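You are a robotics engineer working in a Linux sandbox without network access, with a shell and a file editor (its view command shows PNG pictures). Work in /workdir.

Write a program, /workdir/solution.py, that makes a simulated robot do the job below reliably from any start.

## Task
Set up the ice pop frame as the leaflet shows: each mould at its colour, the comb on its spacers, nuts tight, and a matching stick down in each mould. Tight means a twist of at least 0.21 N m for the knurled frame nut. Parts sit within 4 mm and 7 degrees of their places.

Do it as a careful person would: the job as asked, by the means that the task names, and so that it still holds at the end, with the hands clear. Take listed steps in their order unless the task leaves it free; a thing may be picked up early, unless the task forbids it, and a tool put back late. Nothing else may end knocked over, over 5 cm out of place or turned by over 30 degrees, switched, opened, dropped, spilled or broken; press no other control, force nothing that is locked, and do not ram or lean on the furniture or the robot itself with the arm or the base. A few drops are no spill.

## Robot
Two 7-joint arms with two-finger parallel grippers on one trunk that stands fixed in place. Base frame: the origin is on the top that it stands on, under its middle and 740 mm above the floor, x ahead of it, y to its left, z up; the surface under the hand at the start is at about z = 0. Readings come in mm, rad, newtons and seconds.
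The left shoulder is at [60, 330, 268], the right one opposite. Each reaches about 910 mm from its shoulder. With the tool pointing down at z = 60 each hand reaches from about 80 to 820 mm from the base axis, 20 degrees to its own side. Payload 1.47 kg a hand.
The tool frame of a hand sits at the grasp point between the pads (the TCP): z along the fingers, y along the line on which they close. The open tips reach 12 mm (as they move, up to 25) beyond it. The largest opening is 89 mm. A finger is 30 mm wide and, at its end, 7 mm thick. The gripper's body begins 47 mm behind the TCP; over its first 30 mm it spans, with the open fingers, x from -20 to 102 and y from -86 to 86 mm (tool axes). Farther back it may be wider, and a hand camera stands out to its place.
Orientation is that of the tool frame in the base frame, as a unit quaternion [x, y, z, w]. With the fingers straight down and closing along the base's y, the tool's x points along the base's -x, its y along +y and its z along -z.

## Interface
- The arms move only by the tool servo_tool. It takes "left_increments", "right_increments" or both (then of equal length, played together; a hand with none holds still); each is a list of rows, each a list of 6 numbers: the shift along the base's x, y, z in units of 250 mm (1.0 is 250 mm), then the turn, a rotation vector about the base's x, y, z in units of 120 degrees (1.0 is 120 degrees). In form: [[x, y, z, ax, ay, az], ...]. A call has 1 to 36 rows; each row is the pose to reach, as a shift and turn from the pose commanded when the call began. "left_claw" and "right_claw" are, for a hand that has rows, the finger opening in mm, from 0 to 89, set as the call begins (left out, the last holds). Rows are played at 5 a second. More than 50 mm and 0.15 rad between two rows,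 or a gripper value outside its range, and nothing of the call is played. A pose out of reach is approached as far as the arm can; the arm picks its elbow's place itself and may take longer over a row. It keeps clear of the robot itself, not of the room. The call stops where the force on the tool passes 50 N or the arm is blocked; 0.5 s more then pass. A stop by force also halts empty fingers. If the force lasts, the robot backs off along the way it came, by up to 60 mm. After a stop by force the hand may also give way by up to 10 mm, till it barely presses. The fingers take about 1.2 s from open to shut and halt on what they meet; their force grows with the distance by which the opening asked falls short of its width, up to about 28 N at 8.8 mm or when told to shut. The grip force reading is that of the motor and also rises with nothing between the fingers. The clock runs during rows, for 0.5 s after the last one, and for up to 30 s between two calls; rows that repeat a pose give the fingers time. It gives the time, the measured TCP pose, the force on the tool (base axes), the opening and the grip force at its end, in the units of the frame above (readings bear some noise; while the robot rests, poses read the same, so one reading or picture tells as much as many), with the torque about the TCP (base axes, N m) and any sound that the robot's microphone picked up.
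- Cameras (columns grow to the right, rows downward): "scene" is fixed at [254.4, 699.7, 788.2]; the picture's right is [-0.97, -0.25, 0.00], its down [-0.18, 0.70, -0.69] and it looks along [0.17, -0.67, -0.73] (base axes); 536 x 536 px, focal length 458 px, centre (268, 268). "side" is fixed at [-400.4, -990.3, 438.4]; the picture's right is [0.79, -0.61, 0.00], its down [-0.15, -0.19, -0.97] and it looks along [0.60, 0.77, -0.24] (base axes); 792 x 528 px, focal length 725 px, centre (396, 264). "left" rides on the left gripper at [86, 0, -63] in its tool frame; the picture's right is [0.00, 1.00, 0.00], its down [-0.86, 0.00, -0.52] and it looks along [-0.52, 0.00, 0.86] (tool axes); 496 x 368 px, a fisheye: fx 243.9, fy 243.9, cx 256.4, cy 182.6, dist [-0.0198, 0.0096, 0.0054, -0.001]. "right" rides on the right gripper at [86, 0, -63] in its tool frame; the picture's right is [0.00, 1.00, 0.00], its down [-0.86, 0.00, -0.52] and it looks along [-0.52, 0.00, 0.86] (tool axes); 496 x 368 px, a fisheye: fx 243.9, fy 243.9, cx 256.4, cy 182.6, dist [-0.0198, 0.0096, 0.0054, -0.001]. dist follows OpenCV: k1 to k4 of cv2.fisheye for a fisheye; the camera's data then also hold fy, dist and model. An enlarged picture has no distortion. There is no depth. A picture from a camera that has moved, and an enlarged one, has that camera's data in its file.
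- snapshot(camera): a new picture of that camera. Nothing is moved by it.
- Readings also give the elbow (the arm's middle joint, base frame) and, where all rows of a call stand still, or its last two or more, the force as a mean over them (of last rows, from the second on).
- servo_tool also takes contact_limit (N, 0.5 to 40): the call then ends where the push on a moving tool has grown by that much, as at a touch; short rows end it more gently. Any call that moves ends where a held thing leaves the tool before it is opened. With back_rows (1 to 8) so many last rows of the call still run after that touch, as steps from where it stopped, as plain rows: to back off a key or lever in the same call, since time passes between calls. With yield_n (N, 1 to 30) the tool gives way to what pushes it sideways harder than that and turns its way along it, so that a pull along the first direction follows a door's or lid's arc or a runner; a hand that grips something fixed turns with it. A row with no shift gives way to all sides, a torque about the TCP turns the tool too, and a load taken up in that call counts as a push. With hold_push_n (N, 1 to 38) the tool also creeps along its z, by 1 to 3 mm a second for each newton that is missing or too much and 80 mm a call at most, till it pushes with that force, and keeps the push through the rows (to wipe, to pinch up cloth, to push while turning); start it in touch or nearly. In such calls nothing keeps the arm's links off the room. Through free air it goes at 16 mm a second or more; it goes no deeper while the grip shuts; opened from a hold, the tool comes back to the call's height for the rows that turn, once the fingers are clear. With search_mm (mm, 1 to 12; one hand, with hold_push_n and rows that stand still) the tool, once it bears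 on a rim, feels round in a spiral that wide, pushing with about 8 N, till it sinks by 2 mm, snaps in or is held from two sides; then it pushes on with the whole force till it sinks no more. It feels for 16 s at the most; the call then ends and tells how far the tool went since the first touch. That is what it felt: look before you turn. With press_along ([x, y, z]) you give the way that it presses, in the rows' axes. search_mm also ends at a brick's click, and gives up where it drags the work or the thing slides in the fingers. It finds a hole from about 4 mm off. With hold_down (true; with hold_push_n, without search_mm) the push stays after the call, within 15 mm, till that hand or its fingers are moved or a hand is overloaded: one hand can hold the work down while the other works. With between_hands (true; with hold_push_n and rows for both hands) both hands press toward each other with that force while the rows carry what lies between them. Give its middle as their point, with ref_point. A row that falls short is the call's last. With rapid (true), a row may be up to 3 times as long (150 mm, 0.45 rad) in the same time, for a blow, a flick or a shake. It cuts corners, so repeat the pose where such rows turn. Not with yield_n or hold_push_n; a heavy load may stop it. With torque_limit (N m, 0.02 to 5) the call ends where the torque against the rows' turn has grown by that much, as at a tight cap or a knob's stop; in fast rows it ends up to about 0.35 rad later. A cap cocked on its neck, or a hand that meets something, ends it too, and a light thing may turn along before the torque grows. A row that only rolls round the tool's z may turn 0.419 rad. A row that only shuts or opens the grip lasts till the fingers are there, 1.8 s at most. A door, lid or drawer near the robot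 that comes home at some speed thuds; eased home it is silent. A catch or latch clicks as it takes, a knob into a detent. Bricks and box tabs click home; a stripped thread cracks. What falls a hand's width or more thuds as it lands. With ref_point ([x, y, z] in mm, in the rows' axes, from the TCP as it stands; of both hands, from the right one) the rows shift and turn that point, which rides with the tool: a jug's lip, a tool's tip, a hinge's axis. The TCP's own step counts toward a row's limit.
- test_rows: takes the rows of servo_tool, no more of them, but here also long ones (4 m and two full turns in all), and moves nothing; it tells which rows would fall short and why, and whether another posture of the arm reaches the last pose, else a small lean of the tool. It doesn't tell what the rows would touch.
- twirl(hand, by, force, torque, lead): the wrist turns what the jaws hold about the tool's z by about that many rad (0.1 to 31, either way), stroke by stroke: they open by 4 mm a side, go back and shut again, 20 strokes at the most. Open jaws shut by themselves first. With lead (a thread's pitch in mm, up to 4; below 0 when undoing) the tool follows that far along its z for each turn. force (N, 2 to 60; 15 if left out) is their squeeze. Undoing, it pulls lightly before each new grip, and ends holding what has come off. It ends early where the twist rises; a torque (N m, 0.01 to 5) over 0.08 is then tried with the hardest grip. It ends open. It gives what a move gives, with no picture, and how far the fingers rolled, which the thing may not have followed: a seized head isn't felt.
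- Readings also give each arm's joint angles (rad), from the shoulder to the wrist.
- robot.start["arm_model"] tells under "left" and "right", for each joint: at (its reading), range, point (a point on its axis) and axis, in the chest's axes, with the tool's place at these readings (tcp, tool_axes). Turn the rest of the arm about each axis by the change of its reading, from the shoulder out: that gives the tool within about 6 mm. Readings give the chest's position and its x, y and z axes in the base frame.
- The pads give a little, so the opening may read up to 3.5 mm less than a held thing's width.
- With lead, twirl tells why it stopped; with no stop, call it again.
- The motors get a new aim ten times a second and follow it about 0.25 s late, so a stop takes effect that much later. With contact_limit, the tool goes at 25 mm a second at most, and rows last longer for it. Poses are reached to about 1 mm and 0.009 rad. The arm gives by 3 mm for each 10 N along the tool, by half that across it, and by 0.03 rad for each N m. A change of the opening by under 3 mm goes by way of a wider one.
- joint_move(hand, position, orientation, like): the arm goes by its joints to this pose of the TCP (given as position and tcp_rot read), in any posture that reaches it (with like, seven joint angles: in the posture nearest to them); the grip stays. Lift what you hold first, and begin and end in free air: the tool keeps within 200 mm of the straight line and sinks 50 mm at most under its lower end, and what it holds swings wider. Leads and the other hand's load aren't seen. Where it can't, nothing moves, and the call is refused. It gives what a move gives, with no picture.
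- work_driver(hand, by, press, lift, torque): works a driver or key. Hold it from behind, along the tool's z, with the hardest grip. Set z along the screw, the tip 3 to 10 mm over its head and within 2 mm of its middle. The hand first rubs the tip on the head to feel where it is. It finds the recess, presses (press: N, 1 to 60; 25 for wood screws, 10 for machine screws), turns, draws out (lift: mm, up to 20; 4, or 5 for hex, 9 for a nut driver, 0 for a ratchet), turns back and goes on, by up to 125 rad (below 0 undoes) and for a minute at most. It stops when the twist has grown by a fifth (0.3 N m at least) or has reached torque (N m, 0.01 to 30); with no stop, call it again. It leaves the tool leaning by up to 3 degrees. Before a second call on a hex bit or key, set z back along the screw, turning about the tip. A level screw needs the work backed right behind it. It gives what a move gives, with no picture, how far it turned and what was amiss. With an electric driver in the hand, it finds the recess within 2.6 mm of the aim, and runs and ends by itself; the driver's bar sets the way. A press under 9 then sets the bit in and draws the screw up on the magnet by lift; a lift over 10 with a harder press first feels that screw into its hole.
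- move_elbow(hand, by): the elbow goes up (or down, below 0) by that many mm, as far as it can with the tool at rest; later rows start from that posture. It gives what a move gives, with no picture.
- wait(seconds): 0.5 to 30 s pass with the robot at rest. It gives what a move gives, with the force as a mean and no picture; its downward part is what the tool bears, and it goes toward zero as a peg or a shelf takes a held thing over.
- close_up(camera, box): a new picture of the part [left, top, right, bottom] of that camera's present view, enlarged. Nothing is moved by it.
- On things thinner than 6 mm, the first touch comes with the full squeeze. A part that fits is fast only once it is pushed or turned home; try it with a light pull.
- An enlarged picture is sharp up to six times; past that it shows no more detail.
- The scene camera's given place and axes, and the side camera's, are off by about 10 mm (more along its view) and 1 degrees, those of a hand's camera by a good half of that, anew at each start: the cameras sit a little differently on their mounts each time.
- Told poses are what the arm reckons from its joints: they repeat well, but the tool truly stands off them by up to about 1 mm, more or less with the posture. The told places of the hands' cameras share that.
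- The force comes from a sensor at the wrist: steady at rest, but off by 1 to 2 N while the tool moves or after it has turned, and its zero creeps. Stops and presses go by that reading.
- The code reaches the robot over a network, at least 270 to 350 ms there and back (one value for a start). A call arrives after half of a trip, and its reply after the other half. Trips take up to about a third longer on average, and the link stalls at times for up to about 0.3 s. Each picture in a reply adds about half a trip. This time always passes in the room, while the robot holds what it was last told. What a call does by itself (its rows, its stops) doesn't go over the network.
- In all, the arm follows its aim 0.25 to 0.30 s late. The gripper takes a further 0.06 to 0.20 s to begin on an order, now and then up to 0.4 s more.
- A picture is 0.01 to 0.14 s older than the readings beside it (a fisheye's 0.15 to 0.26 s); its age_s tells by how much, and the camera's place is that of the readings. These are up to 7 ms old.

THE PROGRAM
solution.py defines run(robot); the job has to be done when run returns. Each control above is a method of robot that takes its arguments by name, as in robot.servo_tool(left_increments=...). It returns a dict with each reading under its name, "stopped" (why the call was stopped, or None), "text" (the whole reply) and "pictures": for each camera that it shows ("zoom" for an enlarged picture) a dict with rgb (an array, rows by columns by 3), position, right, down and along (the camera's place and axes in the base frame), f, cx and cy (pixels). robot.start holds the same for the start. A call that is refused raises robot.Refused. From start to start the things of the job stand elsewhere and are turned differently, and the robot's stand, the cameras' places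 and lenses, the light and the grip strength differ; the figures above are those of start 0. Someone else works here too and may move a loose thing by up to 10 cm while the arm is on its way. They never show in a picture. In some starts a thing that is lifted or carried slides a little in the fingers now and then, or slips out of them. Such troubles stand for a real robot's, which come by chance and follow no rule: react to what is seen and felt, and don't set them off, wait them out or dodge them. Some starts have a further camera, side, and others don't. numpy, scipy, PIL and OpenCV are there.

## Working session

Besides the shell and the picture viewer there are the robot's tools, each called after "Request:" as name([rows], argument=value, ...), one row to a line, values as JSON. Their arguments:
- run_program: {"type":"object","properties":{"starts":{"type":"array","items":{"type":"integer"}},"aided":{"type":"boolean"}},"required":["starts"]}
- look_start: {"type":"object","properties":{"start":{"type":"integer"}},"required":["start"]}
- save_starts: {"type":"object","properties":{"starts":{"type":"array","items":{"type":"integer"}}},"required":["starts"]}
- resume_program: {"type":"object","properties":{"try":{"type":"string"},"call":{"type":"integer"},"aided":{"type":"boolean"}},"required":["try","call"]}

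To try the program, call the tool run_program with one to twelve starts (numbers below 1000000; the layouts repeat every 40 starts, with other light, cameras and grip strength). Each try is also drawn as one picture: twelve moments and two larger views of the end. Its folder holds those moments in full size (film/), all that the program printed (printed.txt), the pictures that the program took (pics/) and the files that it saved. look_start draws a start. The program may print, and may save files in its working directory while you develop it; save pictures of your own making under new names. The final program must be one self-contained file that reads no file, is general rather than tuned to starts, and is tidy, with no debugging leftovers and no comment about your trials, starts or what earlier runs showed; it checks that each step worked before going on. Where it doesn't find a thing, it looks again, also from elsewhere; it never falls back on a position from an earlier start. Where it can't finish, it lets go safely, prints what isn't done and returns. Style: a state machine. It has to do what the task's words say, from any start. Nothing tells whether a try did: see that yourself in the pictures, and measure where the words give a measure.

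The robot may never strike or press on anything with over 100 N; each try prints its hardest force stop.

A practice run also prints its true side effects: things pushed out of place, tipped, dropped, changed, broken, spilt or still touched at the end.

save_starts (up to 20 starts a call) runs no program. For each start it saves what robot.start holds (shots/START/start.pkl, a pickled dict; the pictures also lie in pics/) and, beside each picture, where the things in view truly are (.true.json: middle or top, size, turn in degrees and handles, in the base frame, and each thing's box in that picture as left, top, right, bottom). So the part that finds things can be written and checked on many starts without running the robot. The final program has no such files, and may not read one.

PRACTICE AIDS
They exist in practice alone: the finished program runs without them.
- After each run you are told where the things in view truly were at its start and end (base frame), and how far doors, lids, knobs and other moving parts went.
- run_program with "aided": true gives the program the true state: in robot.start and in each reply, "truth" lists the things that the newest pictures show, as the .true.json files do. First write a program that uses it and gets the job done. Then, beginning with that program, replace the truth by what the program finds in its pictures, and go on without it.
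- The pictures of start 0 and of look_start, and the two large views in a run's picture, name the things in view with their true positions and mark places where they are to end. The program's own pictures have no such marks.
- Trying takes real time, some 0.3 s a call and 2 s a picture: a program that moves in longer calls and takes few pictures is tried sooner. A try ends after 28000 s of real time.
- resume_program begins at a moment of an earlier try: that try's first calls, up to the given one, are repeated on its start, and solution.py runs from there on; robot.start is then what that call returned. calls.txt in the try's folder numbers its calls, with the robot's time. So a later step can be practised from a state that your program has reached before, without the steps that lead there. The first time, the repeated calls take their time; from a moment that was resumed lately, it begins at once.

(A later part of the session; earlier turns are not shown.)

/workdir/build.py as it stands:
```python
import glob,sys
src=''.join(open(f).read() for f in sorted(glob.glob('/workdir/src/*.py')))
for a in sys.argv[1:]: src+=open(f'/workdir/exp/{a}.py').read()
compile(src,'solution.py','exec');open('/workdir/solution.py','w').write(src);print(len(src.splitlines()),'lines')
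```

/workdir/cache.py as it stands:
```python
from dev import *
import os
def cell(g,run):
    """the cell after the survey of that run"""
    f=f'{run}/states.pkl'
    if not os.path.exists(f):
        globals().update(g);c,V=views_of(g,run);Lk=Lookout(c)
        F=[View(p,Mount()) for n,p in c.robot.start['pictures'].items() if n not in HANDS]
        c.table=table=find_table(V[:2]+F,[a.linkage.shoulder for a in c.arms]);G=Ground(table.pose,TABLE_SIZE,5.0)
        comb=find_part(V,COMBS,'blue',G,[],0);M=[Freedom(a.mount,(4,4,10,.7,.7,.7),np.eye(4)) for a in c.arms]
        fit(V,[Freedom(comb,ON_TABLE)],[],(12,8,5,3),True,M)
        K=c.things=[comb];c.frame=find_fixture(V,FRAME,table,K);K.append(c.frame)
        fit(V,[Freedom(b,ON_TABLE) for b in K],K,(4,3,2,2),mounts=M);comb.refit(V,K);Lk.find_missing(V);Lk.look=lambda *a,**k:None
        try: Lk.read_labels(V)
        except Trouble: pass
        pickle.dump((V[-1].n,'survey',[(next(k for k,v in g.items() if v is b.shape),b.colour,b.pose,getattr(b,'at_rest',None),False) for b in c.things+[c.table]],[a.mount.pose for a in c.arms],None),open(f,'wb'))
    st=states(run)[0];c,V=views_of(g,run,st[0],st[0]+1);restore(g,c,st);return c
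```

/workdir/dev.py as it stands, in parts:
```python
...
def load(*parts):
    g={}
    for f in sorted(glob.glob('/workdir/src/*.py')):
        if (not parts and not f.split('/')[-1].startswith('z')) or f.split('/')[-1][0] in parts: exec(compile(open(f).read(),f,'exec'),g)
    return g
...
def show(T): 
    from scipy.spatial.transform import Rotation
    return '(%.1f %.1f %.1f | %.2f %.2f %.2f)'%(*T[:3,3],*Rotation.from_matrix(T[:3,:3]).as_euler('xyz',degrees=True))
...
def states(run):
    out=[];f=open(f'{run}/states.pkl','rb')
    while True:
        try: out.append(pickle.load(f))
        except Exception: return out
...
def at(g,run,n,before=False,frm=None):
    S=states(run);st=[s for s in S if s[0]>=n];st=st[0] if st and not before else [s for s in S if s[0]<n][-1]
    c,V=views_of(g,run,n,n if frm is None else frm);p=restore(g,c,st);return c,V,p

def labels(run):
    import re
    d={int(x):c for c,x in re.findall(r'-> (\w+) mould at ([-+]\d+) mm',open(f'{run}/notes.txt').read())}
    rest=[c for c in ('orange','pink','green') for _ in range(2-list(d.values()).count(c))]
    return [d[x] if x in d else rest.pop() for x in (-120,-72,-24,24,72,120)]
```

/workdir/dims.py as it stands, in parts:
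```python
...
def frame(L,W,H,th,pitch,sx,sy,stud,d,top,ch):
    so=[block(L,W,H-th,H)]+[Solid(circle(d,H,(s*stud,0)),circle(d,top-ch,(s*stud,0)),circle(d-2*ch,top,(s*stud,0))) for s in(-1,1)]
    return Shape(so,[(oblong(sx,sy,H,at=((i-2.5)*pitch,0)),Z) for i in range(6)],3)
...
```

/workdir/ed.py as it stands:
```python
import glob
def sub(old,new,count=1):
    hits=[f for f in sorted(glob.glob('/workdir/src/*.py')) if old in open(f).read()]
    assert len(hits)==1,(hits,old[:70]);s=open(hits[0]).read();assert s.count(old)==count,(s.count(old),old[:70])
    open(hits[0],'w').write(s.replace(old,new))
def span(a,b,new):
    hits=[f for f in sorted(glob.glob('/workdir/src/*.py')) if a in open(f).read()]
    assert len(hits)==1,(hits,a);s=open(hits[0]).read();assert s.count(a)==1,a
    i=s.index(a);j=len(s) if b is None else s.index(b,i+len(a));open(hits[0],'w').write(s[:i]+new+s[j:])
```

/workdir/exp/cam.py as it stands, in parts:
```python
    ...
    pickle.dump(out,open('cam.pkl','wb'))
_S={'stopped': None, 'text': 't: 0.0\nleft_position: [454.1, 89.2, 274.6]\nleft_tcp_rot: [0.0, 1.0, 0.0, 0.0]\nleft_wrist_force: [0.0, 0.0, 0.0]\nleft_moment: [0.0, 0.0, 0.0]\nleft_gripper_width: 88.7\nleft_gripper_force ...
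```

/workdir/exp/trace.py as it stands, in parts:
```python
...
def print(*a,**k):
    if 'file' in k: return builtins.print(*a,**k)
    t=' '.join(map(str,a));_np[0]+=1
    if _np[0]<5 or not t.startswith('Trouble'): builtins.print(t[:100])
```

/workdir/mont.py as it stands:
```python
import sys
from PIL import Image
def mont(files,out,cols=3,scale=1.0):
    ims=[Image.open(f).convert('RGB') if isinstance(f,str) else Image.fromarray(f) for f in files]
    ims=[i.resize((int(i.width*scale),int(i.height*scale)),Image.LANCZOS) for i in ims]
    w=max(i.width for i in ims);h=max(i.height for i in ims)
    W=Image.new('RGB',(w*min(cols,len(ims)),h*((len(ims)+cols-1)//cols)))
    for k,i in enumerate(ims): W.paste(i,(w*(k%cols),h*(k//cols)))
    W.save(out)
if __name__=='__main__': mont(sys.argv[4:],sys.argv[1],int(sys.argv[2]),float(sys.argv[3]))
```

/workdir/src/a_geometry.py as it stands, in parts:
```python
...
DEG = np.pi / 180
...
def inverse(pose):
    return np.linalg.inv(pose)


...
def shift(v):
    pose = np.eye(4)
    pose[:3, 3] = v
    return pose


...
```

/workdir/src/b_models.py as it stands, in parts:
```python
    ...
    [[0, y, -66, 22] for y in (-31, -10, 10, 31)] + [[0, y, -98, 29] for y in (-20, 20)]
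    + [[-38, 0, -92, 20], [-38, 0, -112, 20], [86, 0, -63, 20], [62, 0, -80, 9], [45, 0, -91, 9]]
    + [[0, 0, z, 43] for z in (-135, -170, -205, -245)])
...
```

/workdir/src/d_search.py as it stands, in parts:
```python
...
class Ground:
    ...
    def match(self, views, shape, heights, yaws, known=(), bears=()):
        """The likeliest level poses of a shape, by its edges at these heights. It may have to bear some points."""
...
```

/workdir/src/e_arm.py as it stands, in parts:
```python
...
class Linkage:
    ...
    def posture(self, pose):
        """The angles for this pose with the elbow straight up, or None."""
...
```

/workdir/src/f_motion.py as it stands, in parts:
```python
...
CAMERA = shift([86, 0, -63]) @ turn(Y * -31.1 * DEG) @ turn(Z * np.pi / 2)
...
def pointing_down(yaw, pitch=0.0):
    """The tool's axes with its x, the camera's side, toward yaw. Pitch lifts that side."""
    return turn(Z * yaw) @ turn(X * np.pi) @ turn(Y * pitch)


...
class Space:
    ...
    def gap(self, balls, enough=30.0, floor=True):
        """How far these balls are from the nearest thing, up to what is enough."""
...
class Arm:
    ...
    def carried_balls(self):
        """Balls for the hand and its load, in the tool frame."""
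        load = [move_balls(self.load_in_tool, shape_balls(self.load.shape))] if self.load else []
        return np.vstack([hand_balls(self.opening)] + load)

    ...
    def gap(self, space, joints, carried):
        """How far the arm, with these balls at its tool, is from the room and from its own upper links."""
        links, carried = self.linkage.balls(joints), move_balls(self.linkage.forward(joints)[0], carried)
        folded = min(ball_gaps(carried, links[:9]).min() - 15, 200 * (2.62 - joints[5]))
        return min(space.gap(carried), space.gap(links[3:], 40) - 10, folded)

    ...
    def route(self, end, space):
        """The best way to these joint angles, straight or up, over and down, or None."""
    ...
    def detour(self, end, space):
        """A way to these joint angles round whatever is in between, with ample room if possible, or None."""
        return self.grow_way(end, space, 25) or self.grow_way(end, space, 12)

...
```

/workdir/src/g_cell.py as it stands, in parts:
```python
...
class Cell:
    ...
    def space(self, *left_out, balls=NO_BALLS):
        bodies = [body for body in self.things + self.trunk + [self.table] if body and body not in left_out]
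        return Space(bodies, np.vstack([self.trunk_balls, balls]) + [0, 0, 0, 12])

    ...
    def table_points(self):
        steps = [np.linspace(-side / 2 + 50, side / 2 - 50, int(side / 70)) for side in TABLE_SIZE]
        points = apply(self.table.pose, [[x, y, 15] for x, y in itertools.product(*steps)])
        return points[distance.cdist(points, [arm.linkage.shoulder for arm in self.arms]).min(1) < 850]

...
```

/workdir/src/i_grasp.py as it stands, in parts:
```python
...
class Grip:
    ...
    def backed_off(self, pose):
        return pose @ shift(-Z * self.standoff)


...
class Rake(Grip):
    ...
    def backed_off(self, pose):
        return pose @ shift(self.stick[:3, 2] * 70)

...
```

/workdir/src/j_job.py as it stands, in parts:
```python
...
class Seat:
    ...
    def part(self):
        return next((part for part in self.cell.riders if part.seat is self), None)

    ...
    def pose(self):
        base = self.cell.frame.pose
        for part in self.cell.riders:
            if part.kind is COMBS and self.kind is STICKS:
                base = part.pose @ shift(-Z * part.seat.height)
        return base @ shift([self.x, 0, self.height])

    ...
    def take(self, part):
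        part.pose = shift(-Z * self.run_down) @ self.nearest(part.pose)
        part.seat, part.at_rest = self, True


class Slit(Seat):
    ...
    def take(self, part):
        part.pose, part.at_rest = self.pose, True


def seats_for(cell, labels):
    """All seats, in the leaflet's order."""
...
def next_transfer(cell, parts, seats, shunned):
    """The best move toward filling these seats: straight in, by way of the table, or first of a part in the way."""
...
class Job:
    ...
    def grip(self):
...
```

View /workdir/v/a.png

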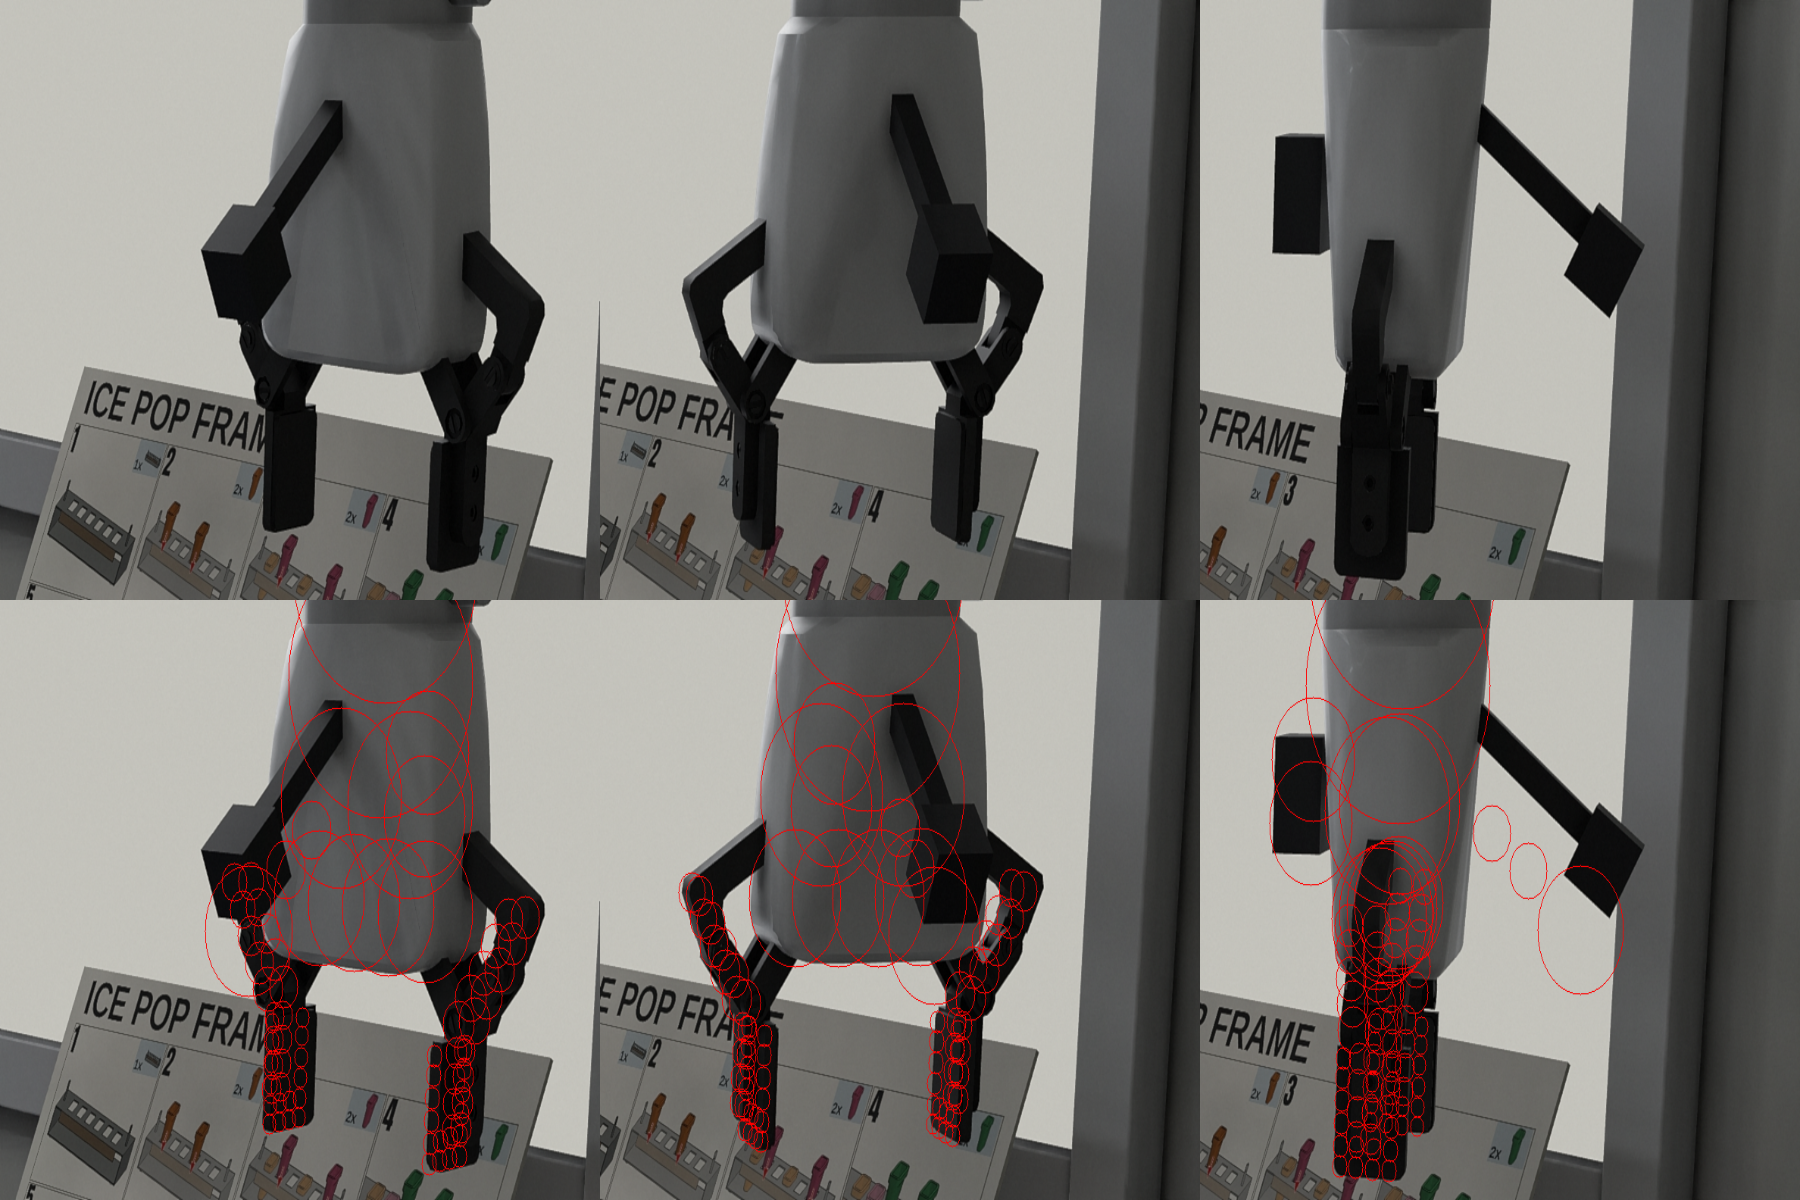

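```bash
cd /workdir && python3 - <<'E'
from ed import *
sub("[86, 0, -63, 20], [62, 0, -80, 9], [45, 0, -91, 9]]","[95, 0, -83, 23], [68, 0, -106, 9], [52, 0, -117, 9]]")
E
python3 build.py logtail trace; grep -l "range(40)\|next_transfer" *.py | xargs ls -lt | head -8; sed -n 60,100p dev.py
```

```text
2546 lines
-rw-r--r-- 1 agent agent 128967 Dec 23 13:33 solution.py
-rw-r--r-- 1 agent agent   1469 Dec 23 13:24 d73.py
-rw-r--r-- 1 agent agent   1143 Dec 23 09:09 d45.py
-rw-r--r-- 1 agent agent   1350 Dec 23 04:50 d22.py
-rw-r--r-- 1 agent agent   2051 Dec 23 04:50 d43.py
-rw-r--r-- 1 agent agent   2303 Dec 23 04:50 d41.py
-rw-r--r-- 1 agent agent    520 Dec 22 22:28 d13.py
-rw-r--r-- 1 agent agent    922 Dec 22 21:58 d6.py
    t=min(T,key=lambda t:np.linalg.norm(t['centre']-p.middle));d=p.middle-t['centre'];dy=(g['heading'](p.pose[:3,0])*57.3-t['yaw']+90)%180-90 if not p.kind.is_round and t['tilt']<30 else 0;dt=g['tilt_of'](p.pose)*57.3-t['tilt']
    return '%s %s d%s y%.0f t%.0f/%.0f'%(p,np.int32(t['centre']),d.round(1),dy,dt+t['tilt'],t['tilt']),max(np.linalg.norm(d),abs(dy)/(6 if p.kind.name=='stick' else 2),abs(dt)/2)
def states(run):
    out=[];f=open(f'{run}/states.pkl','rb')
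    while True:
        try: out.append(pickle.load(f))
        except Exception: return out
def restore(g,c,st):
    K={k.shape:k for k,_,_ in g['PARTS']};c.things=[]
    for name,col,pose,rest,seat in st[2]:
        sh=g[name]
        if sh in K: b=g['Part'](K[sh],col,pose);b.at_rest=rest;b.seat=seat or None
        else: b=g['Body'](sh,pose,col)
        if name=='TABLE': c.table=b
        else: c.things.append(b)
        if name=='FRAME': c.frame=b
    for a,m in zip(c.arms,st[3]): a.mount.pose=m
    return None if st[4] is None else c.things[st[4]]
def at(g,run,n,before=False,frm=None):
    S=states(run);st=[s for s in S if s[0]>=n];st=st[0] if st and not before else [s for s in S if s[0]<n][-1]
    c,V=views_of(g,run,n,n if frm is None else frm);p=restore(g,c,st);return c,V,p

def labels(run):
    import re
    d={int(x):c for c,x in re.findall(r'-> (\w+) mould at ([-+]\d+) mm',open(f'{run}/notes.txt').read())}
    rest=[c for c in ('orange','pink','green') for _ in range(2-list(d.values()).count(c))]
    return [d[x] if x in d else rest.pop() for x in (-120,-72,-24,24,72,120)]
```

```bash
cd /workdir && cat d22.py
```

```text
from cache import *
import time,sys
g=load();globals().update(g)
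for run in sys.argv[1:]:
    c=cell(g,run);print(run);seats=c.seats=seats_for(c,'orange pink green orange green pink'.split())
    for k in range(30):
        todo=[s for s in seats if not s.done]
        if not todo: break
        todo=[s for s in todo if (s.kind,s.colour)==(todo[0].kind,todo[0].colour)]
        parts=[p for p in c.parts(todo[0].kind,todo[0].colour) if not p.seat or p.seat in todo];t=time.time()
        try: tr=next_transfer(c,parts,todo,[])
        except Trouble as e: print('   FAIL',e);break
        if tr.errand: e=tr.errand;print('    RAKE',tr.arm.hand,tr.grip.width,tr.grip.pitch,e.part,np.int32((e.goal-e.part.pose)[:2,3]),tilt_of(e.part.pose@e.grip.in_part@e.grip.stick)/DEG,e.cost,time.time()-t);e.part.pose=e.goal;continue
        p=tr.part
        if not tr.seat or tr.cost>22 or time.time()-t>6: print('   ',p,np.int32(p.middle),'twirl' if p.seat else 'direct' if tr.seat else 'staged','%s w%d/%d p%d r%d cost %.1f lean %.0f -> %s t%.0f'%(tr.arm.hand,tr.grip.width,tr.grip.opening,tr.grip.pitch,tr.grip.roll,tr.cost,180-tilt_of(p.pose@tr.grip.in_part)/DEG,np.int32(tr.goal[:3,3]),tilt_of(tr.goal)/DEG),'%.1fs'%(time.time()-t))
        if p.seat: p.seat.tight=True
        p.pose=tr.goal;p.at_rest=p.set_aside=True
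        if tr.seat: tr.seat.take(p)
```

```bash
cd /workdir && cat > d76.py <<'E'
# offline plan of the whole job on every layout from its surveyed state
from dev import *
import time,sys,os,re
g=load();globals().update(g)
runs={}
for d in sorted(os.listdir('runs')):
    m=re.match(r'(\d+)_start(\d+)$',d)
    if m and int(m[1]) in (39,40,43,44,46,47,48): runs[int(m[2])%40]='runs/'+d
def put(arm,pose):
    sp=arm.cell.space(arm.load);end=arm.linkage.posture(pose)
    ok=end is not None and (arm.route(end,sp) or arm.detour(end,sp))
    if end is not None: arm.cell.readings.update({arm.hand+'_position':pose[:3,3],arm.hand+'_tcp_rot':Rotation.from_matrix(pose[:3,:3]).as_quat(),arm.hand+'_joint angles':end})
    return '' if ok else ' NOWAY'
for lay in eval(sys.argv[1]):
    run=runs[lay];n=[s[0] for s in states(run) if s[1]=='survey'][-1]
    c,V,p=at(g,run,n);seats=c.seats=seats_for(c,labels(run));out=[]
    for k in range(40):
        todo=[s for s in seats if not s.done]
        if not todo: break
        todo=[s for s in todo if (s.kind,s.colour)==(todo[0].kind,todo[0].colour)]
        parts=[p for p in c.parts(todo[0].kind,todo[0].colour) if not p.seat or p.seat in todo]
        try: tr=next_transfer(c,parts,todo,[])
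        except Exception as e: out.append('FAIL %s'%e);break
        if tr.errand: e=tr.errand;out.append('RAKE %s %.0f'%(e.part.kind.name,tr.cost));e.part.pose=e.goal;continue
        p,arm=tr.part,tr.arm;c.readings[arm.hand+'_gripper_width']=tr.grip.opening
        w=put(arm,tr.grip.backed_off(tr.pick))
        if p.seat: p.seat.tight=True
        p.pose=shift(-Z*tr.early)@tr.goal;p.at_rest=p.set_aside=True
        w+=put(arm,tr.grip.backed_off(tr.goal@tr.grip.in_part))
        if not tr.seat or tr.cost>25 or w: out.append('%s%s %.0f%s'%(p.kind.name,'' if tr.seat else '(drag)' if isinstance(tr.grip,Hook) else '(aside)',tr.cost,w))
        if tr.seat: tr.seat.take(p)
    print(lay,'; '.join(out),flush=True)
E
(OMP_NUM_THREADS=1 python3 d76.py "range(0,40,2)" > o1.txt 2>&1 &); OMP_NUM_THREADS=1 timeout 570 python3 d76.py "range(1,40,2)" > o2.txt 2>&1; cat o1.txt o2.txt | sort -n | cut -c1-200
```

```text
0 mould(aside) 21
1 
2 mould(aside) 10
3 mould(aside) 11; mould(aside) 10
4 
5 comb(drag) 16; nut 43
6 mould(aside) 10
7 comb(drag) 2
8 
9 mould(aside) 14
10 mould(aside) 27; mould(aside) 19
11 comb(drag) 4
12 mould(aside) 22
13 
14 
15 spacer 26; spacer 31; nut 28
16 mould(aside) 24; comb(drag) 3
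17 
18 
19 mould(aside) 19; comb(drag) 2
20 RAKE nut 27
21 
22 spacer 27
23 comb(drag) 3
24 comb(drag) 14
25 
26 
27 mould(aside) 18
28 
29 comb(drag) 2
30 
31 comb 50
32 
33 comb(drag) 30
35 
37 mould(aside) 20; mould(aside) 22; comb(drag) 3
39 spacer 32
```

```bash
cd /workdir && sleep 20; tail -3 o1.txt; python3 mkres.py runs/048_start433 229 10 && python3 build.py logtail trace res
```

```text
34 nut 29
36 
38 
state 229 choose t 419.0
2575 lines
```

Request:
resume_program(try="runs/048_start433", call=229)

```text
start 433: the program ran to its end; ended at 712 s after 92 calls; force stops 0; side effects: none; picture: runs/050_start433/film.png
truly, at the start (base frame, mm): ice pop frame middle [291.0, 153.0, 65.0], turned -133.0 degrees; orange pop mould middle [557.0, 341.0, 50.0], turned -135.0 degrees; pink pop mould middle [401.0, 467.0, 13.0], turned 109.0 degrees; green pop mould middle [689.0, 373.0, 42.0], turned -64.0 degrees; orange pop mould middle [496.0, 402.0, 50.0], turned -135.0 degrees; green pop mould middle [482.0, 211.0, 42.0], turned -17.0 degrees; pink pop mould middle [635.0, 265.0, 42.0], turned 102.0 degrees; orange pop stick middle [83.0, -160.0, 62.0], turned -129.0 degrees; pink pop stick middle [160.0, -160.0, 62.0], turned -129.0 degrees; green pop stick middle [130.0, -197.0, 62.0], turned -129.0 degrees; orange pop stick middle [190.0, -123.0, 62.0], turned -129.0 degrees; green pop stick middle [144.0, -85.0, 62.0], turned -129.0 degrees; pink pop stick middle [113.0, -122.0, 62.0], turned -129.0 degrees; stick comb middle [202.0, 195.0, 6.0], turned -133.0 degrees; spacer middle [209.0, 426.0, 11.0], turned -125.0 degrees; spacer middle [97.0, 199.0, 11.0], turned -152.0 degrees
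truly, at the end (base frame, mm): ice pop frame middle [291.0, 153.0, 65.0], turned -133.0 degrees; orange pop mould middle [275.0, 135.0, 52.0], turned -133.0 degrees; pink pop mould middle [210.0, 66.0, 52.0], turned -133.0 degrees; green pop mould middle [309.0, 170.0, 52.0], turned -133.0 degrees; orange pop mould middle [375.0, 240.0, 52.0], turned -133.0 degrees; green pop mould middle [243.0, 101.0, 52.0], turned 47.0 degrees; pink pop mould middle [341.0, 206.0, 52.0], turned 47.0 degrees; orange pop stick middle [83.0, -160.0, 62.0], turned -129.0 degrees; pink pop stick middle [160.0, -160.0, 62.0], turned -129.0 degrees; green pop stick middle [130.0, -197.0, 62.0], turned -129.0 degrees; orange pop stick middle [190.0, -123.0, 62.0], turned -129.0 degrees; green pop stick middle [144.0, -85.0, 62.0], turned -129.0 degrees; pink pop stick middle [113.0, -122.0, 62.0], turned -129.0 degrees; stick comb middle [292.0, 153.0, 108.0], turned -133.0 degrees; spacer middle [408.0, 277.0, 91.0], turned -90.0 degrees; spacer middle [176.0, 28.0, 91.0], turned -157.0 degrees
The frame is set up.
t 711.2 calls 92
```

```bash
cd /workdir && python3 build.py logtail trace && cat > d77.py <<'E'
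from dev import *
import time,sys
g=load();globals().update(g)
rng=np.random.default_rng(int(sys.argv[1]))
def setto(arm,pose,end): arm.cell.readings.update({arm.hand+'_position':pose[:3,3],arm.hand+'_tcp_rot':Rotation.from_matrix(pose[:3,:3]).as_quat(),arm.hand+'_joint angles':end})
for run in sys.argv[2:]:
    n=[s[0] for s in states(run) if s[1]=='survey'][-1]
    c,V,p=at(g,run,n);sp=c.space();pts=c.table_points();t=time.time();N=bad=0
    while time.time()-t<120:
        arm=c.arms[rng.integers(2)]
        cam=pointing_down(rng.integers(12)*30*DEG,rng.choice([28,28,0,-15,20,-20])*DEG)@CAMERA;cam[:3,3]=pts[rng.integers(len(pts))]-rng.choice([230,300,370,470])*cam[:3,2]
        tool=cam@inverse(CAMERA);j=arm.linkage.posture(tool)
        if j is None or arm.gap(sp,j,arm.carried_balls())<=25: continue
        setto(arm,tool,j)
        for _ in range(20):
            end=arm.linkage.posture(shift(c.frame.middle+Z*150)@pointing_down(rng.integers(12)*30*DEG))
            if end is not None and arm.gap(sp,end,arm.carried_balls())>10: break
        else: continue
        N+=1
        if not (arm.route(end,sp) or arm.detour(end,sp) or arm.detour(end,sp)): bad+=1;print('  ',arm.hand,show(tool),j.round(2))
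    print(run,N,bad,flush=True)
E
(OMP_NUM_THREADS=1 python3 d77.py 1 runs/048_start433 runs/048_start439 runs/047_start414 > o1.txt 2>&1 &); OMP_NUM_THREADS=1 timeout 570 python3 d77.py 2 runs/048_start445 runs/048_start427 runs/047_start403 > o2.txt 2>&1; sleep 8; cat o1.txt o2.txt | cut -c1-160 | head -40
```

```text
2546 lines
   right (-112.3 -394.9 354.4 | 180.00 0.00 180.00) [-2.78 -1.    0.    2.41  0.    1.73  0.36]
   right (-69.1 -460.5 173.6 | 180.00 20.00 -150.00) [-2.43 -0.68  0.    2.75  0.06  1.41  0.17]
   right (-68.3 -360.8 173.6 | 180.00 20.00 -150.00) [-2.79 -0.93  0.    2.88 -0.06  1.54 -0.16]
   right (-252.3 -326.9 302.3 | 180.00 15.00 -90.00) [-2.96 -0.55  0.    2.35 -0.26  1.4  -1.34]
   right (-62.3 -417.6 302.3 | 180.00 15.00 -150.00) [-2.55 -0.93  0.    2.51  0.02  1.82  0.07]
   right (-153.4 -357.3 233.0 | 180.00 15.00 -90.00) [-2.75 -0.89  0.    2.72 -0.24  1.42 -1.13]
   right (-5.0 -448.8 268.8 | 180.00 -0.00 -90.00) [-2.07 -1.31  0.    2.75  0.    1.7  -0.5 ]
   right (-73.7 -402.7 302.3 | 180.00 15.00 -120.00) [-2.47 -0.95  0.    2.52 -0.1   1.81 -0.39]
runs/048_start433 1336 8
runs/048_start439 2822 0
runs/047_start414 2477 0
   right (-88.0 -338.6 280.4 | 180.00 20.00 -120.00) [-2.72 -0.97  0.    2.6  -0.21  1.79 -0.64]
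   right (38.0 -474.3 173.6 | 180.00 20.00 -150.00) [-2.04 -0.96  0.    2.9   0.19  1.5   0.54]
runs/048_start445 1799 2
runs/048_start427 2606 0
runs/047_start403 2821 0
```

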